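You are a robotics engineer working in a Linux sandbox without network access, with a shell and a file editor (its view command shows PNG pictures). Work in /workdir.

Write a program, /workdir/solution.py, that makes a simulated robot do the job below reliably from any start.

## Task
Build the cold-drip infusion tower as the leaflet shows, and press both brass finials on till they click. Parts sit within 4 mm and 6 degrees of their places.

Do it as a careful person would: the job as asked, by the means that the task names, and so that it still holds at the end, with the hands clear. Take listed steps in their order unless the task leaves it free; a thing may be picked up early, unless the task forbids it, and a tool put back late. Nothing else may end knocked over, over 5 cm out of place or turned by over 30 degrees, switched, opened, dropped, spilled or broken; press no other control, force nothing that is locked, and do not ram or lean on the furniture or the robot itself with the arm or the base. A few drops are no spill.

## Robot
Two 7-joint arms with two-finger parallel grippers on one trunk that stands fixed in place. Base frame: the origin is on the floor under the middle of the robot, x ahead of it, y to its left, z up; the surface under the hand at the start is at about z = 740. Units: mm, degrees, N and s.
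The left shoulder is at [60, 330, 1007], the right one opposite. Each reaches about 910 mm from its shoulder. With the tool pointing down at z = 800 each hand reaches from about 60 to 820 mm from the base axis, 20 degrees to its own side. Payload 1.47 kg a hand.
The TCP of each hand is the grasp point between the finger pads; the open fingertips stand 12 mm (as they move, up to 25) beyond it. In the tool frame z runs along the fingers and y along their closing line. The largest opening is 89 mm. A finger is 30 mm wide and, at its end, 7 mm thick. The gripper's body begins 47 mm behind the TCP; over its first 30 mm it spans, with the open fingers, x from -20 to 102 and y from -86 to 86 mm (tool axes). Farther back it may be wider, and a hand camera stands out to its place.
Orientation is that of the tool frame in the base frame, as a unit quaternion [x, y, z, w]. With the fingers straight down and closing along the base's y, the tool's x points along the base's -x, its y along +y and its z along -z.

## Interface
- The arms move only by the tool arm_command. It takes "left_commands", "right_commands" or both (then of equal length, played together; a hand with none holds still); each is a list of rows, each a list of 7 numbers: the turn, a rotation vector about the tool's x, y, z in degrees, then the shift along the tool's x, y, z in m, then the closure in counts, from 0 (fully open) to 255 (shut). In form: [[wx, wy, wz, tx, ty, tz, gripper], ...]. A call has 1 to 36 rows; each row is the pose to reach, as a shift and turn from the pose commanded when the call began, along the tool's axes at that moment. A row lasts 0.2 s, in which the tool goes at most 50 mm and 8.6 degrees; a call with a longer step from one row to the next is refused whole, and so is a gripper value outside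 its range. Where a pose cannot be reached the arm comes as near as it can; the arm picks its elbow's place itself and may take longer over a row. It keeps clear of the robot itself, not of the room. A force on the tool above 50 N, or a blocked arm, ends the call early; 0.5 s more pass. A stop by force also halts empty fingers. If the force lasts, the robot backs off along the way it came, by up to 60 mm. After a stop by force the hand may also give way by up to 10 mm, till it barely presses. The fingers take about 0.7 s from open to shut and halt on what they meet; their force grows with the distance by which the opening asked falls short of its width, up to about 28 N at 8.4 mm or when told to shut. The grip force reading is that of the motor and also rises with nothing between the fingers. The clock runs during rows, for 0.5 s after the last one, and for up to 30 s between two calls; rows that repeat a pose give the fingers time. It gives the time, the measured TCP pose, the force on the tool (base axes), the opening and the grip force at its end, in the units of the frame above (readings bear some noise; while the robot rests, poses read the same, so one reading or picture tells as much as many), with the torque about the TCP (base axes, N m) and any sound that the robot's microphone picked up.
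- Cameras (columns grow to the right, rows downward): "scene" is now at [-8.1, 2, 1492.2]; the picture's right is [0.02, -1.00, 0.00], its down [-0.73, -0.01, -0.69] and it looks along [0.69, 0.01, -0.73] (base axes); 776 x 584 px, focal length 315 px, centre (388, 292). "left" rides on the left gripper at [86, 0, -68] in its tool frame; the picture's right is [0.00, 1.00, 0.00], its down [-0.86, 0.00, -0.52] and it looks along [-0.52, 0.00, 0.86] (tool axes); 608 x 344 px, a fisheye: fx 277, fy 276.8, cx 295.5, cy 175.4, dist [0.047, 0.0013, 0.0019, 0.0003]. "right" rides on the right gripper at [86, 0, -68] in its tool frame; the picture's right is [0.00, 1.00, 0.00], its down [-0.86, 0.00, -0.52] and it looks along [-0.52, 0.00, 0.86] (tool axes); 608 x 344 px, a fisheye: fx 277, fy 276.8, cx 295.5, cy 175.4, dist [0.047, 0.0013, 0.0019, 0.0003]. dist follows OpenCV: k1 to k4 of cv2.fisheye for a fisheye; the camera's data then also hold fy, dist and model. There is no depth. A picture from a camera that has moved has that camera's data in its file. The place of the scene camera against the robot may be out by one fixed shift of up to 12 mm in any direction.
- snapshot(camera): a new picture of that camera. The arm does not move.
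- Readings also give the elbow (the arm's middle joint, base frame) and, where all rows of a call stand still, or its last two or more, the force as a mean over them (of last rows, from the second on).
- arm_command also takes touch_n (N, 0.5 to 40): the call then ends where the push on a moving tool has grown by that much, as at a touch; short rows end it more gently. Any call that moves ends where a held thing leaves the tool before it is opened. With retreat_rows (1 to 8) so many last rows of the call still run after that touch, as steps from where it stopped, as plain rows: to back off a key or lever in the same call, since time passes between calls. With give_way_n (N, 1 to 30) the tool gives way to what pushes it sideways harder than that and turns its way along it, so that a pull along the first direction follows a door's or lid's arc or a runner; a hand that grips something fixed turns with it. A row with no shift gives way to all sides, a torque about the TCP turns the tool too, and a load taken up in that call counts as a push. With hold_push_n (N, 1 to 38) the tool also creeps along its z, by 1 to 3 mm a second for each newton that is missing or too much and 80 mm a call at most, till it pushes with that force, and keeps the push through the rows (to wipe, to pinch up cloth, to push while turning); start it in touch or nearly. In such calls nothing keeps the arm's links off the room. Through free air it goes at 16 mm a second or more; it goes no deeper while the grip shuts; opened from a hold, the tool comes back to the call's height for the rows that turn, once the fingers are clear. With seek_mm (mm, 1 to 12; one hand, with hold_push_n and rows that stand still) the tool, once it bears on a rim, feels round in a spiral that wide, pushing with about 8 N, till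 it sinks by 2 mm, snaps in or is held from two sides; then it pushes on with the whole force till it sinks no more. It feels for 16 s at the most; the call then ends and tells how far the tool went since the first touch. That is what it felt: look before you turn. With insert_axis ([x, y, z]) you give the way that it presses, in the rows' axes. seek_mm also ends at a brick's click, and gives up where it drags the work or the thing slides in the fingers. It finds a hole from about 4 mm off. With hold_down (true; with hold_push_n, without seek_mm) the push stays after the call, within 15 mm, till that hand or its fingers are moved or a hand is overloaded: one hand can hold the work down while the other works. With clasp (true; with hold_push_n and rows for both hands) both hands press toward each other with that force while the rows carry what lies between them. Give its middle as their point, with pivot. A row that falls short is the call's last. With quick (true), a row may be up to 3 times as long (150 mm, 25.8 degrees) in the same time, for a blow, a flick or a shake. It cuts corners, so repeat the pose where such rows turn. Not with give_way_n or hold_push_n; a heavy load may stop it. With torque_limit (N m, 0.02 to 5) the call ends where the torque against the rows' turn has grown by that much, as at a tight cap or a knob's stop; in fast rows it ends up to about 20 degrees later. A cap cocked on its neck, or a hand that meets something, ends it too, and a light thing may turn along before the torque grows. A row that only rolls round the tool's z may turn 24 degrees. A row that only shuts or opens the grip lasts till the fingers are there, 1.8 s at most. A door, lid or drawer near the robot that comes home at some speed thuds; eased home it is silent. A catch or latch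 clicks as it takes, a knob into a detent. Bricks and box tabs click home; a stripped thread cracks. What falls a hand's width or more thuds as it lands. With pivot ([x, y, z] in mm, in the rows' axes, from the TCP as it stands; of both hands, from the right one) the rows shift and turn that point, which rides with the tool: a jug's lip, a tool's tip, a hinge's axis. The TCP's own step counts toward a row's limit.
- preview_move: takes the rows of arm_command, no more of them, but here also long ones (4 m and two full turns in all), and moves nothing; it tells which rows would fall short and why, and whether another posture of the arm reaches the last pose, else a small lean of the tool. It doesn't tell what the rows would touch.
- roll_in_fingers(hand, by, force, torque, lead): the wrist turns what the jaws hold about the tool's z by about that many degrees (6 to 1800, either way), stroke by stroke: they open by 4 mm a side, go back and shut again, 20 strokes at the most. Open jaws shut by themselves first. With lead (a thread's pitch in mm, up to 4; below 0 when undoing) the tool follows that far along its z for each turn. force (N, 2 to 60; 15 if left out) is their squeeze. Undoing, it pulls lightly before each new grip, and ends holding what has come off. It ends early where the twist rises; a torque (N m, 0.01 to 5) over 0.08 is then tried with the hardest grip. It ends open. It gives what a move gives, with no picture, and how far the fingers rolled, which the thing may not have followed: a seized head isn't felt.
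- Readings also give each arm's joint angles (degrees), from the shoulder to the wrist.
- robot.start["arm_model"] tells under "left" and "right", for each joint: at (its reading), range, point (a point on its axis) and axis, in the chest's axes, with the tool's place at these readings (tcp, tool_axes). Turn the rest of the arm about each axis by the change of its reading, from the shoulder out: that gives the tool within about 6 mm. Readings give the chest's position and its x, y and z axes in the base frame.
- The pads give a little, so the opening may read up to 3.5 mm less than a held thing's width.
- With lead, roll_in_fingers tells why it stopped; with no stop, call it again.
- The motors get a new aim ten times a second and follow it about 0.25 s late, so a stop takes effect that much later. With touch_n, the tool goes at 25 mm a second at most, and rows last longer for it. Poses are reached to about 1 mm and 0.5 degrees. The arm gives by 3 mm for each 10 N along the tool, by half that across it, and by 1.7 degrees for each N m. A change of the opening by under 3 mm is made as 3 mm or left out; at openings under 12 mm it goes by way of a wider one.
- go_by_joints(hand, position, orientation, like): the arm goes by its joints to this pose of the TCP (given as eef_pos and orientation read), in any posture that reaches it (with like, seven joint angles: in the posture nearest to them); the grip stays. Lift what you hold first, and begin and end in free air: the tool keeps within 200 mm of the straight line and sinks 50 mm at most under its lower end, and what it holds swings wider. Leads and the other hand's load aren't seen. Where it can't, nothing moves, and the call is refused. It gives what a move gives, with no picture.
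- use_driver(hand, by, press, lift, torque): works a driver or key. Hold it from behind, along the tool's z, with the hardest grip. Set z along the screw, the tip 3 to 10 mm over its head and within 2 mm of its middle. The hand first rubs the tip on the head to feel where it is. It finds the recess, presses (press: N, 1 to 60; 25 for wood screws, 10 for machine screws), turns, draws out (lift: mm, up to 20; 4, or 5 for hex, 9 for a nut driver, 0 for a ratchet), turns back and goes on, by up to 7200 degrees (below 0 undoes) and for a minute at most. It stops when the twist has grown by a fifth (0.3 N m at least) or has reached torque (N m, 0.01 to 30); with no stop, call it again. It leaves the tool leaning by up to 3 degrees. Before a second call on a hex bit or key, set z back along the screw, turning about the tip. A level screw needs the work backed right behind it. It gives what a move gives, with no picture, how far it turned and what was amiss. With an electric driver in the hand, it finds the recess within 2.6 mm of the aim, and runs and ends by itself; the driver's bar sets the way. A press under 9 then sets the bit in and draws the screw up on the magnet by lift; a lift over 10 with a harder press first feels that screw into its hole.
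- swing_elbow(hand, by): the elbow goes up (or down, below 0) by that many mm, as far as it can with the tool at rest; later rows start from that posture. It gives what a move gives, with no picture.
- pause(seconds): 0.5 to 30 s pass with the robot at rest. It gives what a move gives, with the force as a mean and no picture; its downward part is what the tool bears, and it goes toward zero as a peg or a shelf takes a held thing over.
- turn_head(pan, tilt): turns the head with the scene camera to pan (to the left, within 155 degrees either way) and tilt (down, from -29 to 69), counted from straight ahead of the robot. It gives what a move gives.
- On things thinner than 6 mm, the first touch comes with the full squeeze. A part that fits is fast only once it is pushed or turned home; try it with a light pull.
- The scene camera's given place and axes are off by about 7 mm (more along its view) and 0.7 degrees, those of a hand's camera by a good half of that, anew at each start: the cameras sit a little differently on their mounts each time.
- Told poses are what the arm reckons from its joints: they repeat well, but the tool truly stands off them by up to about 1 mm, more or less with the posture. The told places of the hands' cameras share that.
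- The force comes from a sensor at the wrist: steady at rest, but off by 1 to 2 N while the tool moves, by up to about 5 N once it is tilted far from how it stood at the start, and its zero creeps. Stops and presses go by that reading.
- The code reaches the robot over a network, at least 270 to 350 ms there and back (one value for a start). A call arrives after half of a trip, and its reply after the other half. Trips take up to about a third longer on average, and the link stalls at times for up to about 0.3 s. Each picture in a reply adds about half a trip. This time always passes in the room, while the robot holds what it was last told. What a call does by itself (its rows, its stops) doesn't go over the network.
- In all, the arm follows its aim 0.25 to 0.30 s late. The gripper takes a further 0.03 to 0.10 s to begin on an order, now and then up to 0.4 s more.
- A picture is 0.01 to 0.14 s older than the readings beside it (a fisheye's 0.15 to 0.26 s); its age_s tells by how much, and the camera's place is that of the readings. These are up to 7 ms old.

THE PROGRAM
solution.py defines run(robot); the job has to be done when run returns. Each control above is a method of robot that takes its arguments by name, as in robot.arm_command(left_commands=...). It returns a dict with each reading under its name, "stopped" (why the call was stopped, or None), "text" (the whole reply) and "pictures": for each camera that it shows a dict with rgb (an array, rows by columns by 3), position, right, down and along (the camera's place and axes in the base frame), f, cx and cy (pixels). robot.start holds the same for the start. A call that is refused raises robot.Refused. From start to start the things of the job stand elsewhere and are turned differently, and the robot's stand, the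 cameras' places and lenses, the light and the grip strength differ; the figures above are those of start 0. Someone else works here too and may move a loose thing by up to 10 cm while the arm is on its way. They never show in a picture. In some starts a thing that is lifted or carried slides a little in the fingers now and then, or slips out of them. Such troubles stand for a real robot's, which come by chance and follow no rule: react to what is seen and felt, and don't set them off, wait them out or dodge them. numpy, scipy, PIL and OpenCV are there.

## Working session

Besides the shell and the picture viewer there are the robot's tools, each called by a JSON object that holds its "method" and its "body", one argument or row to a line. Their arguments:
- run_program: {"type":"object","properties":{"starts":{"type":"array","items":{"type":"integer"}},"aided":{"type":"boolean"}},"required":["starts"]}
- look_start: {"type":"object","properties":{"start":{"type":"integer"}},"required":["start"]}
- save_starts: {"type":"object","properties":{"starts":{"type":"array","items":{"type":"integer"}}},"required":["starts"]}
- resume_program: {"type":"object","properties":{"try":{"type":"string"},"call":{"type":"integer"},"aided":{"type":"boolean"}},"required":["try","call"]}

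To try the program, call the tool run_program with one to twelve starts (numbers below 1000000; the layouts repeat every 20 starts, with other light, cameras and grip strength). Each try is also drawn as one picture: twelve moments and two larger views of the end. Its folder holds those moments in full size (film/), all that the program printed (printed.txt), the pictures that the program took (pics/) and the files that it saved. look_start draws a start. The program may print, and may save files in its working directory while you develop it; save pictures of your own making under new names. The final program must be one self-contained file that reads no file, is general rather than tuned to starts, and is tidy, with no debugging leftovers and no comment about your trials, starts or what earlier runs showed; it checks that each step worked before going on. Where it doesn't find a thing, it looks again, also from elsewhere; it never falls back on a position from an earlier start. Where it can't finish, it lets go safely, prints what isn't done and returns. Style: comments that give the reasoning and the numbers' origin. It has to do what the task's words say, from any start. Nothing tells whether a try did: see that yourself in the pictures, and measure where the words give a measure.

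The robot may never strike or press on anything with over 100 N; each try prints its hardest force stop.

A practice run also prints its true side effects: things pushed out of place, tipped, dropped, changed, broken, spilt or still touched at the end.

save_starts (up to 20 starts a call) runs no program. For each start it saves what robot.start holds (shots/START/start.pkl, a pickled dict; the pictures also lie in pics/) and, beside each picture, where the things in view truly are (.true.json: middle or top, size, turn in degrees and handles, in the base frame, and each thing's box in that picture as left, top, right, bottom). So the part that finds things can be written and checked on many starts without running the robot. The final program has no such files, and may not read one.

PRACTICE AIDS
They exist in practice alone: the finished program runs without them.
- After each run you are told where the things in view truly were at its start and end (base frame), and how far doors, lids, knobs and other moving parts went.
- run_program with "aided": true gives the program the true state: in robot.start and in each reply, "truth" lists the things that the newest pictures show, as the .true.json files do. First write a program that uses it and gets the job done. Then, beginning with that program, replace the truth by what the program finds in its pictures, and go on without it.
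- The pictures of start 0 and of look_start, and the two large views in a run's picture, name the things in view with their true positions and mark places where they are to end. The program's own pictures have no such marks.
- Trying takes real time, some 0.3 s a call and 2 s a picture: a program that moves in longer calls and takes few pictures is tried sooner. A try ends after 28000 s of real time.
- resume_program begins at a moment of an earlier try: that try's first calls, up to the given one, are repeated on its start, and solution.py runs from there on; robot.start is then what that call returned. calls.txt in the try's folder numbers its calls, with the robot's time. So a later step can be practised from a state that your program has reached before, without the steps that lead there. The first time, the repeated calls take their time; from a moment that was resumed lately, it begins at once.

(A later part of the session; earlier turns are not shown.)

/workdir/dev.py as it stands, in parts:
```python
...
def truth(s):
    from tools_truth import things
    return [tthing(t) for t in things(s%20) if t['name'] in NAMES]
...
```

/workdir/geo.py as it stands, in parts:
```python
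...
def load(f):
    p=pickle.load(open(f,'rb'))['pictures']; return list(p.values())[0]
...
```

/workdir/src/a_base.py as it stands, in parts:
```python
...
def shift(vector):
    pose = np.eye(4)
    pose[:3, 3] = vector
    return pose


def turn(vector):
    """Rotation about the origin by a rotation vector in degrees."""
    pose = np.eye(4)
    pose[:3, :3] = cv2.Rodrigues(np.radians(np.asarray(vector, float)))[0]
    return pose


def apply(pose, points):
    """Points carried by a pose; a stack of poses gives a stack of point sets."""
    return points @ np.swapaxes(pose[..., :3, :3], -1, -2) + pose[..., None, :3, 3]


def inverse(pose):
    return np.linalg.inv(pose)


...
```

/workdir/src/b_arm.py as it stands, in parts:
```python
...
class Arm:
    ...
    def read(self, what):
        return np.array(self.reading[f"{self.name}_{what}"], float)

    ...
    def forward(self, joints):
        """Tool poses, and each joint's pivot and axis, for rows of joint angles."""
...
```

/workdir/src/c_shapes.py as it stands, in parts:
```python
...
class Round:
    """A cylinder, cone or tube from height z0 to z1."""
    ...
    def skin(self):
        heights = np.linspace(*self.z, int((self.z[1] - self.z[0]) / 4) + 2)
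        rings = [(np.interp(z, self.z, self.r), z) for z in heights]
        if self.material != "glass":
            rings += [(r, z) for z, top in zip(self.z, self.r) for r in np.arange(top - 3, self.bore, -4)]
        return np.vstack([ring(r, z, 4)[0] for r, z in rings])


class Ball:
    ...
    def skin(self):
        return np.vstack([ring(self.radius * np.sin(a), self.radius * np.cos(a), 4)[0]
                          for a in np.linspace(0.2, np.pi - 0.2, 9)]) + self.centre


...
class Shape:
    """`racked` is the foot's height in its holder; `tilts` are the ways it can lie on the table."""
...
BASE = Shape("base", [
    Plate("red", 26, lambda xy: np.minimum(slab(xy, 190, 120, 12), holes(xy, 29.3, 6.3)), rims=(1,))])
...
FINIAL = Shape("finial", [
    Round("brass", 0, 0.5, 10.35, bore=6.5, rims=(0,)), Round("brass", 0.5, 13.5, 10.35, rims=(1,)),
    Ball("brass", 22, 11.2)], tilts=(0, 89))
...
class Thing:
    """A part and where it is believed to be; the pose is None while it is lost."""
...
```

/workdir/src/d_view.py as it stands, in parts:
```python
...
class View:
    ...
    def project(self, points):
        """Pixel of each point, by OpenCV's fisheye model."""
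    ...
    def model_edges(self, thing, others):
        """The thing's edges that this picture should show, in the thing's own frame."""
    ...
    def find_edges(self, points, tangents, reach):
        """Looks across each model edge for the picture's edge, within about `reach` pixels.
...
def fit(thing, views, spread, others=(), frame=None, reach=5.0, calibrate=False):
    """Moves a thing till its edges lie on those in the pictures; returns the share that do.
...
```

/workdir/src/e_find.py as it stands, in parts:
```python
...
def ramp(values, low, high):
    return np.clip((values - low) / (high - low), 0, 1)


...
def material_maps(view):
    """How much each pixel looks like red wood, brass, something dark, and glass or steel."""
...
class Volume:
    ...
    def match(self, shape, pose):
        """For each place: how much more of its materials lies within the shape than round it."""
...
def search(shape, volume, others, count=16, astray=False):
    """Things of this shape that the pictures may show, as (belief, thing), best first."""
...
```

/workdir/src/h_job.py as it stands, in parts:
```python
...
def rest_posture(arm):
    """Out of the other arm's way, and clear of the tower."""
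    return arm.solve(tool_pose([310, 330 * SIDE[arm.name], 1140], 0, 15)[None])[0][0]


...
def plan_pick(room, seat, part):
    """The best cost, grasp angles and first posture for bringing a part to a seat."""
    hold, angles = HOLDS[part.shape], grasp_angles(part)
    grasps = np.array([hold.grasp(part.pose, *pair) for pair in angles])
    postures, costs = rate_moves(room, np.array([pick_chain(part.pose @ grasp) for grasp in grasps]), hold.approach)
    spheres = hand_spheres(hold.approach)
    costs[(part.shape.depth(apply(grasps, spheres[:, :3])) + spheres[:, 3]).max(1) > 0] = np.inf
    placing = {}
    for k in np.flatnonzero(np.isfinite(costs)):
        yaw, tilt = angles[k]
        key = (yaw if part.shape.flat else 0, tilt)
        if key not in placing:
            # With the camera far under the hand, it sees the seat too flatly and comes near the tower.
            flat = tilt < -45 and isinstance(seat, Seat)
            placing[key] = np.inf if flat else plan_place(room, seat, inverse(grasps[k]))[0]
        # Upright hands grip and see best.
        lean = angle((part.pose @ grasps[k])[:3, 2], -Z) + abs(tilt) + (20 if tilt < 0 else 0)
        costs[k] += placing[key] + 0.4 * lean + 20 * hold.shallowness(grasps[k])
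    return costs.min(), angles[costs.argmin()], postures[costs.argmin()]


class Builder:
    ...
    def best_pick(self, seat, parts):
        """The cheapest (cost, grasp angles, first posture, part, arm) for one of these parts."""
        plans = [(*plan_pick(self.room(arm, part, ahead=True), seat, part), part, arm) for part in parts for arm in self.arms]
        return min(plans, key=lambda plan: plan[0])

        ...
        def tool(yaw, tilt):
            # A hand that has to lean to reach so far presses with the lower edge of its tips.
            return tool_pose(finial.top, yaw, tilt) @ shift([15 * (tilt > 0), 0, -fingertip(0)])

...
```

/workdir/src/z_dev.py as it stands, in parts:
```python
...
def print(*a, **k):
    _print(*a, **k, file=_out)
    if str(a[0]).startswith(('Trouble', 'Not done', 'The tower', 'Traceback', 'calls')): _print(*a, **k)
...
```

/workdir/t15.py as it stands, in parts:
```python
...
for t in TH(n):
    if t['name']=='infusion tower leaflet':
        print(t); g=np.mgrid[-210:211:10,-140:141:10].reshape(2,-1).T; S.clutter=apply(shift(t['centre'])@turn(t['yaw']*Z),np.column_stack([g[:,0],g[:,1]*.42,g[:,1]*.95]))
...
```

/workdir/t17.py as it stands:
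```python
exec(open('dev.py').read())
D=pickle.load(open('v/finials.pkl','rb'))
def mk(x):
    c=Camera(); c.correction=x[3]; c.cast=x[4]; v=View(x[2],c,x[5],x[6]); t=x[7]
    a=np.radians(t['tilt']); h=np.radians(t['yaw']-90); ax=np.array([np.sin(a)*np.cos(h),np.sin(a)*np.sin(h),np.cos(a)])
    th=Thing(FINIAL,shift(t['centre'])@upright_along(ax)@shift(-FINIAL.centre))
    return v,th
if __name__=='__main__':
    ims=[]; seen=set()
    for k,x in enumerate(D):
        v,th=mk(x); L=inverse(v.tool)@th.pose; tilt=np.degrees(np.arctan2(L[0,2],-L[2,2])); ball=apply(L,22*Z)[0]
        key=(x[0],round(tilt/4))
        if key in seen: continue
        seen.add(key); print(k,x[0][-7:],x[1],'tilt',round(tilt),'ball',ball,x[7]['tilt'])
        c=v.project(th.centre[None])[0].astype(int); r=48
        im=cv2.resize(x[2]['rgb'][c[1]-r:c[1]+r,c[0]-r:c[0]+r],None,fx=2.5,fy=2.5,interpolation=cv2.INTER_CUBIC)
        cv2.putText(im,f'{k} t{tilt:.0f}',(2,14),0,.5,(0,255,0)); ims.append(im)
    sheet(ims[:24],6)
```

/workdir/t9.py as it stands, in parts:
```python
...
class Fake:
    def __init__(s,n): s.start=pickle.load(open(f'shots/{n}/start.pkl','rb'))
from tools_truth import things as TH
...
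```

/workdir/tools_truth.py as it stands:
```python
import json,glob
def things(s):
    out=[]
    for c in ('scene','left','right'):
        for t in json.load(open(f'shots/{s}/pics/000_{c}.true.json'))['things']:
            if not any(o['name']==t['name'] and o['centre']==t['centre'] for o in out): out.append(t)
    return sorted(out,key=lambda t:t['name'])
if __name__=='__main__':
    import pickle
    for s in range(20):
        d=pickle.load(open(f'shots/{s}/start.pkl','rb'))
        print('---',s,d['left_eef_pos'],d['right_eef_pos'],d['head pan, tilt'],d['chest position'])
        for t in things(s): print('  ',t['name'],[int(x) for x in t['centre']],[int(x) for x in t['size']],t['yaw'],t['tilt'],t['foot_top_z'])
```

```bash
cd /workdir
cat > t19.py <<'E'
import sys
src=open('dev.py').read()
exec(src)
if 'under' in sys.argv: exec(open('src/h_job.py').read().replace('tilt < -45','tilt < -125'))
class Fake:
    def __init__(s,n): s.start=pickle.load(open(f'shots/{n}/start.pkl','rb'))
from tools_truth import things as TH
def setup(n):
    b=Builder(Fake(n)); S=b.scene; TT=truth(n); S.seats[0].part=[t for t in TT if t.shape is BASE][0]; S.loose=[t for t in TT if t.shape is not BASE]; S.wall=max(494,max(t.skin[:,1].max() for t in TT)+50)
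    C=[]
    for t in TH(n):
        if t['name']=='infusion tower leaflet':
            g=np.mgrid[-210:211:10,-140:141:10].reshape(2,-1).T; C.append(apply(shift(t['centre'])@turn(t['yaw']*Z),np.column_stack([g[:,0],g[:,1]*.42,g[:,1]*.95])))
    if C: S.clutter=np.vstack(C)
    return b,S
if __name__=='__main__':
  for n in [int(a) for a in sys.argv[1:] if a.isdigit()] or range(20):
    b,S=setup(n); t0=time.time(); out=[]
    for seat in S.seats[1:10]:
        parts=[p for p in S.loose if p.shape is seat.shape]
        p=parts[0] if parts else Thing(seat.shape)
        if parts: S.loose.remove(p)
        p.pose=seat.pose; seat.part=p
    for p in [p for p in S.loose if p.shape is FINIAL]:
        for seat in S.seats[10:12]:
            c,an,po,_,a=b.best_pick(seat,[p]); out.append(f'{a.name[0]}{c:4.0f}/{an[1]:4.0f}')
        out.append('|')
    print(n,round(time.time()-t0),' '.join(out),flush=True)
E
(python3 t19.py > v/a.txt &) ; python3 t19.py under > v/b.txt; sleep 5; paste v/a.txt v/b.txt; python3 -c "
from tools_truth import things
print([t for t in things(3) if t['name']=='brass finial'])"
```

```text
0 17 r 115/  90 r 118/  90 | l 124/  90 l 120/  90 |	0 13 r 115/  90 l 113/ -90 | l 124/  90 l 120/  90 |
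1 12 l 117/  90 l 117/  90 | r 223/ -40 r 233/ -40 |	1 20 r 115/ -90 r 116/ -90 | r 223/ -40 r 233/ -40 |
2 9 r 139/  90 r 136/  90 | l 128/  90 l 132/  90 |	2 18 r 139/  90 r 136/  90 | r 123/ -90 r 121/ -90 |
3 9 l 122/  90 l 122/  90 | l 114/  90 l 114/  90 |	3 19 l 115/ -90 l 116/ -90 | l 114/  90 l 114/  90 |
4 11 l 114/  90 r 118/  90 | r 122/  90 r 124/  90 |	4 31 l 114/  90 r 118/  90 | l 114/ -90 l 118/ -90 |
5 4 r 113/  90 r 115/  90 | r 353/ -45 r 364/ -45 |	5 3 r 113/  90 r 115/  90 | r 336/ -50 r 347/ -50 |
6 6 l 185/ 100 l 193/ 100 | r 158/  85 r 167/  85 |	6 12 l 125/ -90 l 125/ -90 | r 158/  85 r 167/  85 |
7 11 r 129/  90 r 127/  90 | l 124/  90 l 122/  90 |	7 13 r 116/ -90 r 115/ -90 | r 115/ -90 r 114/ -90 |
8 8 r 151/  95 l 148/  95 | r 119/  90 r 120/  90 |	8 13 r 151/  95 l 148/  95 | r 119/  90 r 120/  90 |
9 12 r 120/  90 r 118/  90 | l 124/  90 l 125/  90 |	9 27 l 110/ -90 l 112/ -90 | l 124/  90 l 125/  90 |
10 2 l 219/ 110 l 213/ 115 | l inf/  30 l inf/  30 |	10 5 l 119/ -90 l 116/ -90 | l inf/  30 l inf/  30 |
11 6 r 116/  90 r 116/  90 | l 122/  90 l 122/  90 |	11 9 r 116/  90 r 116/  90 | l 122/  90 l 122/  90 |
12 3 l inf/  30 l inf/  30 | r 265/ 115 r 271/ 115 |	12 3 r 216/ -95 r 219/ -95 | r 265/ 115 r 271/ 115 |
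13 5 r 119/  90 r 122/  90 | r 201/  85 r 211/  85 |	13 8 l 114/ -90 l 113/ -90 | r 201/  85 r 211/  85 |
14 10 r 123/  90 l 125/  90 | r 118/  90 r 121/  90 |	14 12 r 123/  90 l 125/  90 | r 118/  90 r 120/ -90 |
15 17 r 120/  90 r 117/  90 | r 120/  90 r 117/  90 |	15 22 l 114/ -90 l 116/ -90 | l 114/ -90 l 116/ -90 |
16 5 l 277/ 125 l 267/ 125 | l inf/  30 l inf/  30 |	16 5 l 181/ -95 l 181/ -95 | r 137/ -90 r 139/ -90 |
17 7 l 122/  90 l 119/  90 | r 119/  90 r 121/  90 |	17 19 r 112/ -90 r 113/ -90 | r 119/  90 r 121/  90 |
18 5 r 123/  90 r 123/  90 | l inf/  30 l inf/  30 |	18 6 r 123/  90 r 123/  90 | l inf/  30 l inf/  30 |
19 11 l 124/  90 l 122/  90 | r 117/  90 r 119/  90 |	19 20 l 118/ -90 l 112/ -90 | l 116/ -90 l 113/ -90 |
[{'name': 'brass finial', 'centre': [401.0, 102.0, 751.0], 'size': [23.0, 22.0, 33.0], 'yaw': -77.0, 'tilt': 89, 'foot_top_z': [740.0, 762.0], 'box': [363, 348, 373, 364]}, {'name': 'brass finial', 'centre': [395.0, -64.0, 751.0], 'size': [23.0, 22.0, 33.0], 'yaw': -10.0, 'tilt': 89, 'foot_top_z': [740.0, 762.0], 'box': [433, 361, 449, 373]}]
```

```bash
cd /workdir && cat runs/019*/dev.txt runs/02*/dev.txt | grep "^   tower" | python3 -c "
import sys,re,collections
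D=collections.defaultdict(list)
for l in sys.stdin:
    m=re.match(r'   tower (\D+) ([\d.]+)',l); D[m[1]].append(float(m[2]))
for k,v in D.items(): print(k,len(v),sorted(v)[:12],sorted(v)[len(v)//2])
"; for k in set look near held on finial base; do echo $k; cat runs/020*/dev.txt | grep "^   $k " | grep -o " 0\.[0-9]*" | head -0; cat runs/020*/dev.txt | grep "^   $k " | python3 -c "
import sys,re
v=sorted(float(re.search(r' (\d\.\d+)',l)[1]) for l in sys.stdin); print(len(v),v[:14])"; done; grep -h Trouble runs/020*/dev.txt | sort | uniq -c; sed -n '/PICK finial/,$p' runs/020_start47/dev.txt | cut -c1-190 | head -70
```

```text
catch flask 25 [0.39, 0.41, 0.41, 0.41, 0.42, 0.43, 0.43, 0.43, 0.43, 0.43, 0.44, 0.44] 0.44
long post 50 [0.59, 0.6, 0.63, 0.65, 0.65, 0.66, 0.66, 0.67, 0.67, 0.67, 0.7, 0.7] 0.77
ring shelf 49 [0.49, 0.5, 0.51, 0.51, 0.51, 0.51, 0.51, 0.52, 0.52, 0.52, 0.52, 0.52] 0.59
infusion chamber 25 [0.47, 0.47, 0.47, 0.47, 0.47, 0.47, 0.47, 0.48, 0.48, 0.48, 0.49, 0.49] 0.49
steel filter 24 [0.33, 0.33, 0.36, 0.36, 0.37, 0.38, 0.38, 0.38, 0.38, 0.38, 0.39, 0.39] 0.41
short post 48 [0.45, 0.45, 0.45, 0.46, 0.46, 0.46, 0.48, 0.49, 0.49, 0.51, 0.51, 0.52] 0.56
finial 27 [0.17, 0.25, 0.46, 0.49, 0.49, 0.5, 0.5, 0.5, 0.51, 0.52, 0.52, 0.53] 0.55
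set
109 [0.4, 0.42, 0.43, 0.46, 0.54, 0.54, 0.55, 0.56, 0.56, 0.56, 0.56, 0.57, 0.57, 0.57]
look
126 [0.29, 0.31, 0.31, 0.33, 0.38, 0.39, 0.4, 0.4, 0.4, 0.44, 0.46, 0.48, 0.49, 0.49]
near
118 [0.22, 0.29, 0.34, 0.35, 0.37, 0.39, 0.4, 0.4, 0.41, 0.42, 0.42, 0.43, 0.43, 0.45]
held
124 [0.38, 0.41, 0.42, 0.42, 0.43, 0.44, 0.47, 0.49, 0.5, 0.52, 0.52, 0.54, 0.55, 0.56]
on
149 [0.42, 0.42, 0.44, 0.47, 0.48, 0.49, 0.5, 0.5, 0.52, 0.52, 0.53, 0.54, 0.55, 0.55]
finial
17 [0.0, 0.51, 0.55, 0.55, 0.6, 0.62, 0.64, 0.65, 0.68, 0.68, 0.69, 0.7, 0.71, 0.74]
base
153 [0.0, 0.0, 0.0, 0.09, 0.23, 0.33, 0.37, 0.47, 0.47, 0.47, 0.5, 0.51, 0.53, 0.54]
      6 Trouble: no grasp brings the drip reservoir to its place.
      9 Trouble: no grasp brings the finial to its place.
      1 Trouble: the fingers did not close on the steel filter.
      2 Trouble: the finial has slipped out of the fingers.
      1 Trouble: the finial is not on its pin.
      3 Trouble: the finial is not where it was seen.
      2 Trouble: the left arm has no clear way.
      1 Trouble: the right arm has no clear way.
      6 Trouble: the tower's base is not to be seen.
PICK finial left 120.0 [180. -45.] [ 37.  51.  10.  79. -74.  29.  91.] call 170
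    route left 2 short 0 ends [25. 25.]
   look 0.85 moved [ 1.5  0.  -0.2] False err[ 0.9  0.  -0. ] lean 88.0/89
   near 0.68 moved [0.5 0.3 0.4] err[1.4 0.3 0.3] lean 87.7/89 False
   grip 22.8 [-0.1 -0.  -0.2  0.4  0.1 -0. ]
PLACE 45.0 210 [ 37.  27.  10.  79. -52.  66. -91.] call 178
    route left 2 short 0 ends [25. 25.]
   held 0.78 [ 0.1  0.  -0.1  0.8 -0.2 -0.1] before err[ 0.3  0.3 -0.2] lean 0.2/1 after err[-0.2 -0.2 -0.7] lean 0.3/1
   base 0.0 err[-0.1 -0.2  0. ] lean 0.0/0 dyaw -0.1
   on ring shelf 0.52 err[-2.9 -0.9 -0. ] lean 0.0/0 dyaw 0.0
   over (0, 0) [ 0.2  0.6 -0.4] 
   down 7.5 True [-0.3  0.1  0.5] 22.8 []
   held 0.71 [ 0.2  0.  -0.2 -0.3 -0.3 -0.3] before err[-0.9 -0.1 -1.8] lean 0.5/1 after err[-0.7 -0.4 -1.4] lean 0.5/1
   short 8.1
PLACE 46.0 210 [ 37.  27.  10.  79. -52.  67. -91.] call 185
    route left 2 short 0 ends [18.6 24.3]
   held 0.79 [-0.1  0.   0.1  0.7  0.8  0.9] before err[-0.2 -1.3  0.4] lean 0.3/1 after err[-0.4 -0.6 -0.7] lean 0.2/1
   base 0.96 err[-0.4 -0.2  0. ] lean 0.0/0 dyaw -0.1
   on ring shelf 0.67 err[-1.1 -0.7 -0. ] lean 0.0/0 dyaw -0.1
   over (0, 0) [-0.4  0.8 -0.4] 
   down -2.6 False [0.  0.7 4. ] 22.8 []
   held 0.7 [ 0.1  0.  -0.1 -0.5 -0.5 -1.3] before err[-0.5  0.3 -2. ] lean 0.4/1 after err[-0.8 -0.4 -0.7] lean 0.5/1
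   short -1.1
   set 0.65 [-0.1  0.9  0.  -0.6 -0.3 -1.6] err[-0.5 -0.8 -1.1] lean 0.9/0
PRESS right 30.0 [30 15] [20. 22. 10. 73. -4. 70. -0.] call 194
   base 0.79 err[-1.2 -0.7  0. ] lean 0.0/0 dyaw -0.3
   on ring shelf 0.72 err[-1.6 -2.  -0. ] lean 0.0/0 dyaw -0.6
   finial 0.51 err[-1.9 -2.4  0.5] lean 0.0/0
   push 1.0 [0. 0. 0.] []
   push 4.5 [ 0.1  0.2 -0.1] []
   push 8.8 [-0.1  0.2 -0.2] []
   push 12.6 [-0.3  0.2 -0.3] []
   push 16.8 [ 0.5  0.5 -0.4] []
   push 20.5 [ 0.6  0.6 -0.5] []
   push 24.3 [ 0.  -0.2 -1.5] ['heard: snap']
PICK finial left 121.0 [ 0. 65.] [ 46.  28.  10. 108. -42.  37. -93.] call 208
   look 0.89 moved [-1.6 -0.3 -0.1] False err[-1.6 -0.6  0.2] lean 88.5/89
   near 0.85 moved [ 1.   0.  -0.5] err[-0.6 -0.6 -0.3] lean 88.5/89 False
   grip 22.8 [ 0.1  0.1  0.2  0.6  0.7 -1.3]
PLACE 52.0 105 [  7.  42.  10.  66.  64.  60. -97.] call 216
    route left 2 short 0 ends [25.  24.8]
   held 0.8 [-0.  -0.  -0.  -0.8  0.2  0.6] before err[ 0.2 -0.   1.9] lean 0.3/1 after err[ 0.  -0.2  1. ] lean 0.3/1
   base 0.71 err[ 0.1 -0.3  0. ] lean 0.0/0 dyaw 0.3
   on ring shelf 0.86 err[-0.6 -1.1 -0. ] lean 0.0/0 dyaw -0.8
   over (0, 0) [-0.2 -0.6 -0.2] 
   down 0.2 True [-0.9  0.5  0.8] 22.8 []
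   set 0.85 [-1.   0.5  0.  -1.2 -1.3  0.5] err[ 0.3 -0.7  1. ] lean 1.1/0
PRESS right 46.0 [30 30] [15. 35. 10. 60. -2. 55. -8.] call 224
   base 0.71 err[-0.8  0.   0. ] lean 0.0/0 dyaw -0.5
   on ring shelf 0.61 err[-2.8 -1.2 -0. ] lean 0.0/0 dyaw -1.7
   finial 0.0 err[-3.2 -2.6  0.5] lean 0.0/0
Trouble: the finial is not on its pin.
    route left 2 short 0 ends [25.   9.7]
   base 0.68 err[-1.  -0.7  0. ] lean 0.0/0 dyaw -0.1
   tower catch flask 0.43 err[ 1.  -0.6  1.2] lean 1.6/0
   tower long post 0.85 err[ 0.1 -0.8  2.6] lean 0.3/0
   tower long post 0.72 err[-0.7 -0.6  2.3] lean 0.5/0
   tower ring shelf 0.52 err[ 0.8 -0.7  0.5] lean 0.8/0 dyaw 0.2
   tower infusion chamber 0.49 err[-0.1 -1.4  0.9] lean 0.3/0
   tower steel filter 0.39 err[ 0.9 -0.4  0.4] lean 2.1/0
   tower short post 0.56 err[ 0.2 -0.4  1.8] lean 0.6/0
   tower short post 0.56 err[0.2 0.1 0.4] lean 3.2/0
   tower ring shelf 0.59 err[-0.7 -0.5  0.7] lean 0.3/0 dyaw -0.4
   tower finial 0.46 err[-0.6 -0.9  1.2] lean 1.4/0
   tower finial 0.53 err[-0.4 -1.6  1.8] lean 0.7/0
  survey wooden lid [0.58, 0.21, 0.2] [True] err[-1.5 -0.3  0.7] lean 0.2/0
  survey drip reservoir [0.17, 0.06, 0.06] [True] err[-0.5 -1.7 -0.2] lean 0.2/0
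PRESS right 46.0 [30 30] [15. 34. 10. 62. -2. 55. -8.] call 260
   base 0.7 err[-1.8 -0.1  0. ] lean 0.0/0 dyaw -0.4
   on ring shelf 0.71 err[-2.9 -1.  -0. ] lean 0.0/0 dyaw -0.5
```

```bash
cd /workdir && cat > t18.py <<'E'
__name__='x'
exec(open('t17.py').read())
RB,ZB,RS=map(float,sys.argv[1:4])
BALL=Shape('ball',[Ball('brass',ZB,RB)])
FIN=Shape("finial", [Round("brass", 0, 0.5, RS, bore=6.5, rims=(0,)), Round("brass", 0.5, 13.5, RS, rims=(1,)),Ball("brass", ZB, RB)])
def cover(view,pose,piece):
    px=view.project(apply(pose,piece))
    m=np.zeros(view.clear.shape,np.uint8); cv2.fillConvexPoly(m,cv2.convexHull((px*16).round().astype(np.int32)),1,cv2.LINE_8,4)
    return m
sock=FIN.pieces[1].skin(); ballp=BALL.skin; R=[]; E=[]; seen={}
for k,x in enumerate(D):
    v,th=mk(x); L=inverse(v.tool)@th.pose; tilt=np.degrees(np.arctan2(L[0,2],-L[2,2])); c=apply(L,ZB*Z)[0]
    if k==66: tilt=71; c=apply(L,FINIAL.centre)[0]+(ZB-16.6)*np.array([np.sin(np.radians(71)),0,-np.cos(np.radians(71))])
    seen[x[0],round(tilt/4)]=seen.get((x[0],round(tilt/4)),0)+1
    if seen[x[0],round(tilt/4)]>4: continue
    fr=v.tool@shift(c*[1,0,1]); b=Thing(BALL,fr@shift(-ZB*Z))
    sh=fit(b,[v],[0,0,0,1.5,.5,1.5],frame=fr,reach=5); cb=apply(inverse(v.tool)@b.pose,ZB*Z)[0]; E.append(cb-c)
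    M=material_maps(v)[...,1]; out=[]; mb=cover(v,b.pose,ballp)
    T=np.arange(tilt-40,tilt+41,2); P=[v.tool@shift(cb)@turn((180-t)*Y)@shift(-ZB*Z) for t in T]
    masks=[cover(v,p,sock)*(1-mb)*v.clear for p in P]
    lit=ramp(v.rgb.mean(2),8,25)
    for thr in (.12,.2):
        sc=(np.clip(M,0,2*thr)-thr)/thr*lit
        s=np.array([(m*sc).sum() for m in masks]); out.append(f'{T[s.argmax()]-tilt:4.0f} g{s.max()-s[20]:4.0f}')
    # band: outside ring counts against
    for wd in (5,9):
        thr=.12; sc=(np.clip(M,0,2*thr)-thr)/thr*lit; s=[]
        for m in masks:
            o=cv2.dilate(m,np.ones((wd,wd)))*(1-m)*(1-mb)*v.clear; i=m*(1-cv2.erode(m|mb,np.ones((wd,wd))))
            s.append((m*np.minimum(sc,0)).sum()+(i*M*lit).sum()*2-(o*M).sum()*2)
        s=np.array(s); out.append(f'{T[s.argmax()]-tilt:4.0f} g{s.max()-s[20]:4.0f}')
    s=[]
    for p in P:
        t=Thing(FIN,p); pts,tn=v.model_edges(t,[]); ok=pts[:,2]<13.6; s.append(v.find_edges(apply(p,pts[ok]),tn[ok]@p[:3,:3].T,1)[2].sum() if ok.any() else 0)
    s=np.array(s); out.append(f'{T[s.argmax()]-tilt:4.0f} e{s.max()-s[20]:4.0f}')
    R.append((round(tilt),k,out))
for r in sorted(R): print(r[0],r[1],' |'.join(r[2]))
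print(np.mean(E,0),np.std(E,0))
E
python3 t18.py 11.45 21.7 10.7
```

```text
-51 53   16 g 109 |  12 g 108 |  12 g 157 |  14 g 223 |   6 e  21
-46 60    8 g  38 |   6 g  38 |   6 g  78 |   6 g  81 |   6 e  20
-46 61   16 g  79 |  16 g  82 |  16 g  48 |  14 g  63 |   6 e  24
-46 62   10 g  61 |  10 g  55 |   6 g 101 |   8 g 116 |   6 e  26
-46 63  -30 g  60 |  16 g  62 |  16 g  70 |  16 g 158 |   6 e  17
-42 46  -34 g  37 | -34 g  26 |   4 g  27 |   4 g  42 |   6 e   6
61 51  -28 g 123 | -28 g 155 |  -6 g 155 | -32 g 151 |  -2 e   6
62 47  -30 g 176 | -30 g 213 | -26 g 186 | -36 g 203 | -36 e   9
64 24   -4 g  36 | -10 g  85 | -30 g  80 |  -6 g  50 |  -2 e   0
64 25   -2 g   2 | -38 g  28 | -28 g 110 | -28 g 120 | -34 e  10
65 26    2 g   8 |   2 g   2 | -32 g  45 |  -2 g   0 |   0 e   0
65 27   -2 g  35 |  -4 g  54 |  -4 g  79 |  -4 g  73 |   0 e   0
65 28    2 g   8 |  -2 g   4 | -10 g  35 |  -2 g   4 |   0 e   0
65 29   -2 g  23 |  -4 g  34 |  -4 g  62 |  -4 g  47 |   0 e   0
66 64   -6 g  83 |  -6 g 107 | -30 g 142 |  -6 g 126 |  -4 e  11
67 50   -6 g 135 | -12 g 172 | -34 g 179 |  -8 g 181 |  -4 e  10
67 57   -6 g  94 |  -8 g 115 | -32 g 158 |  -6 g 135 |  -2 e   5
67 65   -6 g 105 | -10 g 136 | -12 g 185 |  -8 g 179 |  -2 e   4
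69 23  -14 g 249 | -14 g 285 | -14 g 341 | -12 g 370 | -40 e  27
71 44   -8 g 142 | -10 g 157 | -10 g 234 | -10 g 257 | -40 e  22
71 66   -4 g  48 |  -6 g  73 | -30 g  93 |  -4 g  87 |   0 e   0
75 45    0 g   0 |   0 g   0 |  -4 g  24 |  -2 g  23 |   0 e   0
75 49   -2 g  10 |  -2 g  19 |  -4 g  91 |  -4 g  81 |  -2 e   5
80 1    0 g   0 |  -2 g  10 |  -2 g  53 |  -2 g  52 |   0 e   0
80 3    0 g   0 |   0 g   0 |  -2 g  31 |  -2 g  27 |   0 e   0
80 68    2 g   2 |   0 g   0 |  -2 g   4 |   0 g   0 |   0 e   0
81 0   -2 g  11 |  -2 g  15 |  -2 g  61 |  -2 g  60 |  -2 e   1
81 2    0 g   0 |   0 g   0 |  -2 g  27 |  -2 g  28 | -20 e   1
81 43    0 g   0 |  -2 g   2 |  -2 g  45 |  -2 g  42 |  -2 e   1
81 48   -2 g   4 |  -2 g   8 |  -4 g  59 |  -4 g  58 |  -2 e   1
81 67   -2 g  21 |  -2 g  28 |  -4 g 109 |  -4 g 116 |  -4 e   9
82 10    0 g   0 |   0 g   0 |  -2 g  34 |  -2 g  23 |   0 e   0
82 11    2 g  21 |   2 g  11 |   0 g   0 |   0 g   0 |   0 e   0
84 12    0 g   0 |   0 g   0 |  -2 g  34 |  -2 g  20 |   0 e   0
85 18    2 g  25 |   2 g  18 |   0 g   0 |   0 g   0 |   0 e   0
85 19    0 g   0 |   0 g   0 |  -2 g  21 |  -2 g  15 |   0 e   0
86 13    2 g   5 |   2 g   3 |   0 g   0 |   0 g   0 |   0 e   0
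86 20    0 g   0 |   0 g   0 |   0 g   0 |   0 g   0 |   0 e   0
86 58    0 g   0 |   0 g   0 |   0 g   0 |   0 g   0 |  -2 e   1
89 21    0 g   0 |   0 g   0 |  -2 g  33 |  -2 g  26 |   0 e   0
90 15    4 g  31 |   4 g  27 |   4 g  24 |   4 g  30 |   2 e   2
91 16    2 g   9 |   2 g   3 |  -2 g   1 |   0 g   0 |   0 e   0
91 17    6 g  46 |   6 g  42 |   4 g  43 |   4 g  74 |   2 e   4
91 22    2 g   5 |   0 g   0 |   0 g   0 |   0 g   0 |   0 e   0
92 52    2 g   1 |   0 g   0 |  -2 g   9 |  -2 g   5 |  -2 e   0
106 59    8 g  39 |   8 g  33 |   4 g  19 |   8 g  49 |   0 e   0
120 55    2 g   8 |   2 g   6 |   2 g   9 |   2 g  10 |  -6 e   4
131 54   38 g  24 |  38 g  23 |  36 g  64 |  36 g  82 |  -8 e  11
146 56   -8 g  34 |  -8 g  24 |   2 g  35 |   2 g  45 |   0 e   0
[-0.11  0.6  -0.03] [1.17 0.8  0.99]
```

```bash
cd /workdir && cat > t18.py <<'E'
__name__='x'
exec(open('t17.py').read())
RB,ZB=11.45,21.7
BALL=Shape('ball',[Ball('brass',ZB,RB)]); 
R=[]; seen={}
for k,x in enumerate(D):
    v,th=mk(x); L=inverse(v.tool)@th.pose; tilt=np.degrees(np.arctan2(L[0,2],-L[2,2])); c=apply(L,ZB*Z)[0]
    if k==66: tilt=71; c=apply(L,FINIAL.centre)[0]+(ZB-16.6)*np.array([np.sin(np.radians(71)),0,-np.cos(np.radians(71))])
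    seen[x[0],round(tilt/4)]=seen.get((x[0],round(tilt/4)),0)+1
    if seen[x[0],round(tilt/4)]>3: continue
    fr=v.tool@shift(c*[1,0,1]); b=Thing(BALL,fr@shift(-ZB*Z))
    sh=fit(b,[v],[0,0,0,1.5,.5,1.5],frame=fr,reach=5); cb=apply(inverse(v.tool)@b.pose,ZB*Z)[0]
    T=np.arange(tilt-40,tilt+41,2); P=[v.tool@shift(cb)@turn((180-t)*Y)@shift(-ZB*Z) for t in T]; out=[]
    for RS,grow,reach in ((10.5,.7,1),(10.7,.7,1),(10.5,1.2,1),(10.5,.7,1.5)):
        SO=Shape("finial", [Round("brass", 0, 0.5, RS, bore=6.5, rims=(0,)), Round("brass", 0.5, 13.5, RS, rims=(1,))]); big=Thing(Shape('ball',[Ball('brass',ZB,RB+grow)]),b.pose)
        s=[]
        for p in P:
            t=Thing(SO,p); pts,tn=v.model_edges(t,[big]); s.append(v.find_edges(apply(p,pts),tn@p[:3,:3].T,reach)[2].sum() if len(pts) else 0)
        s=np.array(s); far=abs(T-T[s.argmax()])>9; out.append(f'{T[s.argmax()]-tilt:4.0f} top{s.max():3.0f} true{s[20]:3.0f} 2nd{s[far].max():3.0f}')
    R.append((round(tilt),k,out))
for r in sorted(R): print(r[0],r[1],' |'.join(r[2]))
E
python3 t18.py
```

```text
-51 53    6 top 29 true 12 2nd 27 |   6 top 33 true 13 2nd 26 |   6 top 29 true 12 2nd 27 |   4 top 38 true 20 2nd 35
-46 60    6 top 39 true 22 2nd 22 |   4 top 39 true 21 2nd 24 |   6 top 39 true 21 2nd 22 |   6 top 43 true 35 2nd 28
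-46 61    6 top 33 true 15 2nd 21 |   6 top 30 true 13 2nd 23 |   6 top 33 true 15 2nd 21 |   8 top 38 true 24 2nd 24
-46 62    6 top 40 true 19 2nd 23 |   6 top 40 true 18 2nd 26 |   6 top 39 true 19 2nd 23 |   6 top 45 true 32 2nd 30
-46 63    6 top 30 true 14 2nd 19 |   6 top 29 true 13 2nd 18 |   6 top 30 true 14 2nd 19 |   6 top 34 true 25 2nd 24
-42 46    6 top 22 true 16 2nd 21 |   6 top 24 true 19 2nd 24 | -36 top 21 true 16 2nd 21 |   6 top 28 true 24 2nd 27
61 51    0 top 12 true 12 2nd 11 |   0 top 13 true 13 2nd 11 |   0 top 11 true 11 2nd 11 |   2 top 14 true 14 2nd 14
62 47   14 top  9 true  6 2nd  7 |  14 top  9 true  7 2nd  8 |  14 top  8 true  2 2nd  7 |   6 top 13 true  8 2nd 11
64 24    0 top 15 true 15 2nd  9 |   0 top 15 true 15 2nd  8 |  34 top  9 true  6 2nd  8 |   0 top 17 true 17 2nd 14
64 25   -2 top  8 true  8 2nd  6 |  -2 top  9 true  8 2nd  5 |  -2 top  5 true  5 2nd  5 |  -2 top 12 true 12 2nd  7
65 26    2 top 23 true 23 2nd 21 |   0 top 25 true 25 2nd 20 |  18 top 19 true 14 2nd 17 |  16 top 26 true 25 2nd 26
65 27    0 top 23 true 23 2nd 13 |   0 top 22 true 22 2nd 10 |   2 top 17 true 14 2nd 11 |   0 top 25 true 25 2nd 17
65 28   12 top 25 true 24 2nd 24 |   0 top 28 true 28 2nd 20 |  12 top 24 true 17 2nd 20 |  12 top 29 true 27 2nd 29
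66 64   -2 top 13 true 10 2nd  8 |  -2 top 13 true  6 2nd  8 |  -2 top 10 true  6 2nd  7 |  -2 top 15 true 15 2nd 12
67 50   -2 top 21 true 18 2nd 17 |  -2 top 22 true 17 2nd 14 |  40 top 17 true  9 2nd 13 |  -2 top 22 true 22 2nd 21
67 57   -2 top 20 true 19 2nd 13 |  -2 top 21 true 17 2nd 12 |   0 top 14 true 14 2nd 13 |  -2 top 23 true 22 2nd 16
67 65   -2 top 16 true 15 2nd 12 |  -2 top 18 true 16 2nd 10 |   6 top 13 true  9 2nd 10 |   4 top 19 true 18 2nd 14
69 23  -40 top 12 true  3 2nd  6 | -40 top 12 true  1 2nd  6 | -40 top  9 true  1 2nd  3 | -40 top 13 true  6 2nd  7
71 44   -4 top 18 true  6 2nd  5 |  -6 top 16 true  3 2nd  4 |  -4 top 13 true  3 2nd  5 |  -4 top 22 true 14 2nd  9
71 66   10 top 25 true 20 2nd 20 |   0 top 24 true 24 2nd 21 |  10 top 23 true 14 2nd 14 |  10 top 29 true 23 2nd 23
75 45    0 top 27 true 27 2nd 14 |   0 top 26 true 26 2nd 13 |   0 top 24 true 24 2nd 14 |   0 top 27 true 27 2nd 18
75 49    0 top 27 true 27 2nd 14 |  -2 top 26 true 22 2nd 13 |   0 top 25 true 25 2nd 14 |   0 top 28 true 28 2nd 16
80 1    0 top 28 true 28 2nd 13 |   0 top 26 true 26 2nd 12 |   0 top 27 true 27 2nd 13 |   0 top 30 true 30 2nd 18
80 68    0 top 24 true 24 2nd 17 |   0 top 23 true 23 2nd 15 |   0 top 23 true 23 2nd 17 |   2 top 27 true 26 2nd 20
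81 0    0 top 23 true 23 2nd 14 |  -2 top 24 true 21 2nd 14 |   0 top 21 true 21 2nd 14 |   0 top 25 true 25 2nd 18
81 2    0 top 24 true 24 2nd 13 |   0 top 23 true 23 2nd 12 |   0 top 23 true 23 2nd 13 |   0 top 26 true 26 2nd 17
81 43    0 top 30 true 30 2nd 20 |  -2 top 28 true 26 2nd 19 |   0 top 28 true 28 2nd 20 |   0 top 32 true 32 2nd 22
81 48    0 top 27 true 27 2nd 12 |  -2 top 26 true 24 2nd 11 |   0 top 26 true 26 2nd 12 |   0 top 30 true 30 2nd 15
81 67   -2 top 23 true 16 2nd 11 |  -4 top 20 true 12 2nd 10 |  -2 top 23 true 16 2nd 11 |  -2 top 24 true 20 2nd 14
82 10    0 top 27 true 27 2nd 19 |   0 top 26 true 26 2nd 17 |   0 top 26 true 26 2nd 19 |   0 top 30 true 30 2nd 23
82 11    2 top 24 true 23 2nd 16 |   0 top 25 true 25 2nd 15 |   2 top 24 true 23 2nd 16 |   2 top 26 true 25 2nd 19
84 12    0 top 29 true 29 2nd 19 |   0 top 31 true 31 2nd 20 |   0 top 27 true 27 2nd 19 |   0 top 32 true 32 2nd 24
85 18    0 top 28 true 28 2nd 17 |   0 top 28 true 28 2nd 14 |   0 top 28 true 28 2nd 17 |   0 top 28 true 28 2nd 19
85 19    0 top 33 true 33 2nd 16 |   0 top 32 true 32 2nd 15 |   0 top 33 true 33 2nd 16 |   0 top 35 true 35 2nd 18
86 20    0 top 26 true 26 2nd 16 |   0 top 28 true 28 2nd 17 |   0 top 26 true 26 2nd 16 |   0 top 27 true 27 2nd 19
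86 58    0 top 34 true 34 2nd 29 |  -2 top 35 true 33 2nd 28 |   0 top 31 true 31 2nd 28 |   0 top 36 true 36 2nd 32
89 21    0 top 35 true 35 2nd 14 |   0 top 32 true 32 2nd 14 |   0 top 35 true 35 2nd 14 |   0 top 38 true 38 2nd 17
90 15    2 top 26 true 21 2nd 14 |   2 top 27 true 25 2nd 16 |   2 top 26 true 21 2nd 14 |   2 top 29 true 26 2nd 18
91 16    2 top 30 true 27 2nd 18 |   2 top 29 true 29 2nd 18 |   2 top 29 true 26 2nd 18 |   2 top 34 true 31 2nd 23
91 17    4 top 28 true 21 2nd 15 |   4 top 27 true 24 2nd 15 |   4 top 28 true 21 2nd 15 |   4 top 30 true 26 2nd 19
91 22    0 top 28 true 28 2nd 16 |   0 top 28 true 28 2nd 16 |   0 top 28 true 28 2nd 16 |   0 top 31 true 31 2nd 20
92 52    0 top 26 true 26 2nd 16 |  -2 top 27 true 27 2nd 18 |   0 top 26 true 26 2nd 16 |   0 top 29 true 29 2nd 21
106 59    4 top 20 true 18 2nd 16 |   0 top 21 true 21 2nd 16 |   4 top 20 true 18 2nd 16 |   4 top 25 true 23 2nd 21
120 55    4 top 20 true 18 2nd 19 |  -6 top 20 true 17 2nd 19 |   2 top 19 true 18 2nd 19 |   4 top 26 true 25 2nd 25
131 54   -8 top 27 true 14 2nd 20 |  -6 top 25 true 13 2nd 18 |  -8 top 27 true 14 2nd 20 |  -8 top 32 true 23 2nd 24
146 56    0 top 37 true 37 2nd 22 |   0 top 34 true 34 2nd 17 |   0 top 37 true 37 2nd 21 |   0 top 54 true 54 2nd 26
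```

```bash
cd /workdir
python3 - <<'E'
__name__='x'
import sys; sys.argv=['x']
exec(open('t19.py').read())
b,S=setup(0)
for a in b.arms:
    r=rest_posture(a); print(a.name,r)
    for j2,j4 in ((r[1],r[3]),(-40,125),(-45,100),(-20,100),(-20,70),(0,60),(-50,70)):
        q=r.copy(); q[1]=j2; q[3]=j4; T,P,_=a.forward(q); print(j2,j4,'tcp',T[0,:3,3].round(),'wrist',P[0,5].round(),'elbow',P[0,3].round())
E
grep -n -B12 "no clear way" runs/020_start45/dev.txt | cut -c1-170 | grep -v "tower\|survey" | head -50; cat t14.py
```

```text
left [-22.35 -56.38  10.   133.67  12.34  87.67 -14.64]
-56.37909188139425 133.66691827076608 tcp [ 310.  330. 1140.] wrist [ 175.  311. 1359.] elbow [-136.  240. 1212.]
-40 125 tcp [ 361.  340. 1134.] wrist [ 253.  339. 1368.] elbow [ -74.  265. 1265.]
-45 100 tcp [ 351.  310. 1354.] wrist [ 144.  289. 1507.] elbow [ -94.  257. 1251.]
-20 100 tcp [ 464.  357. 1211.] wrist [ 334.  367. 1434.] elbow [  16.  302. 1300.]
-20 70 tcp [ 450.  339. 1447.] wrist [ 228.  334. 1578.] elbow [  16.  302. 1300.]
0 60 tcp [ 563.  387. 1375.] wrist [ 363.  396. 1538.] elbow [ 111.  341. 1300.]
-50 70 tcp [ 202.  237. 1570.] wrist [ -56.  217. 1580.] elbow [-113.  249. 1235.]
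right [-22.32 -56.39  10.   133.67  12.34  87.67 -14.6 ]
-56.39311103373907 133.67412831327357 tcp [ 310. -330. 1140.] wrist [ 175. -311. 1359.] elbow [-136. -240. 1212.]
-40 125 tcp [ 361. -340. 1134.] wrist [ 253. -338. 1368.] elbow [ -74. -265. 1265.]
-45 100 tcp [ 351. -310. 1354.] wrist [ 144. -289. 1507.] elbow [ -94. -257. 1251.]
-20 100 tcp [ 464. -357. 1211.] wrist [ 334. -367. 1434.] elbow [  16. -302. 1300.]
-20 70 tcp [ 450. -339. 1447.] wrist [ 228. -334. 1578.] elbow [  16. -302. 1300.]
0 60 tcp [ 563. -387. 1375.] wrist [ 363. -396. 1538.] elbow [ 111. -341. 1300.]
-50 70 tcp [ 202. -237. 1570.] wrist [ -56. -217. 1580.] elbow [-113. -249. 1235.]
159-   push 14.5 [-0.2  0.5 -0.2] []
160-   push 19.6 [ 0.9  0.3 -0.7] []
161-   push 22.8 [ 0.   0.1 -1.4] ['heard: snap']
162-SPOT 512.8822420556071 [[ -0.8  -0.6   0. ]
163- [452.6 310.6 750.8]]
164-PICK finial right 381.0 [180. -50.] [   5.   18.   10.  128.   75.   25. -116.] call 216
165-    route right 2 short 0 ends [25.  13.3]
166-   look 0.76 moved [ 1.3 -0.6 -0.1] False err[ 1.7 -0.1  0.1] lean 87.7/89
167-   near 0.69 moved [-0.2 -0.2  0.7] err[ 1.5 -0.3  0.8] lean 86.3/89 False
168-   grip 22.8 [ 0.   1.2 -0.3  0.3 -0.3 -0.4]
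169-PLACE 43.0 0 [ 51.  40.  10.  98. -80.  17.  89.] call 224
170-    route right 4 short 25.4 ends [25. 25.]
171:Trouble: the right arm has no clear way.
--
191-SPOT 325.3987025522406 [[  0.8   0.6   0. ]
192- [387.4 289.4 750.8]]
193-PICK finial left 210.0 [ -0. 130.] [  11.   49.   10.   77.   37.   66. -117.] call 263
194-   look 0.72 moved [-0.6  0.8 -0. ] False err[0.5 1.4 0.2] lean 87.7/89
195-   near 0.72 moved [-0.6  0.1 -0. ] err[-0.2  1.5  0.2] lean 87.9/89 False
196-   grip 22.8 [ 0.7  0.1 -0.6 -0.6 -0.1 -0.9]
197-PLACE 40.0 30 [ 28.   5.  10. 148. -56.  62. 110.] call 271
198-    route left 3 short 10.6 ends [25. 25.]
199:Trouble: the left arm has no clear way.
--
253-PICK finial left 284.0 [ -0. 120.] [  15.   46.   10.   79.   27.   62. -110.] call 369
254-   look 0.69 moved [-0.5  0.8  0.1] False err[-0.2  1.1  0.3] lean 89.1/89
255-   near 0.82 moved [-0.3  0.2 -0.1] err[-0.5  1.3  0.2] lean 88.5/89 False
256-   grip 22.8 [-0.1 -0.5  0.  -0.3 -0.7 -0.5]
257-PLACE 113.0 300 [  67.   48.   10.   92. -107.  126.  132.] call 377
258-    route left 3 short 38.9 ends [25. 25.]
259:Trouble: the left arm has no clear way.
exec(open('dev.py').read())
V,cams=loadrun('runs/020_start48')
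own={h:[v for v in V[:14] if v.hand==h] for h in SIDE}
for o in own.values(): learn_cast(o)
vol=Volume(V[:14])
for sc,t in vol.candidates(BASE,[],3,False): print(sc,t.centre,np.degrees(np.arctan2(t.pose[1,0],t.pose[0,0])))
i,j=int((496-200)/4),int((31+640)/4)
print([round(float(vol.match(BASE,p)[i-3:i+4,j-3:j+4].max()),2) for p in BASE.resting_poses()])
T=[t for t in truth(8) if t.shape is BASE][0]
sheet([draw(v,[T],2) for v in (V[0],V[3],V[7],V[10])],2)
```

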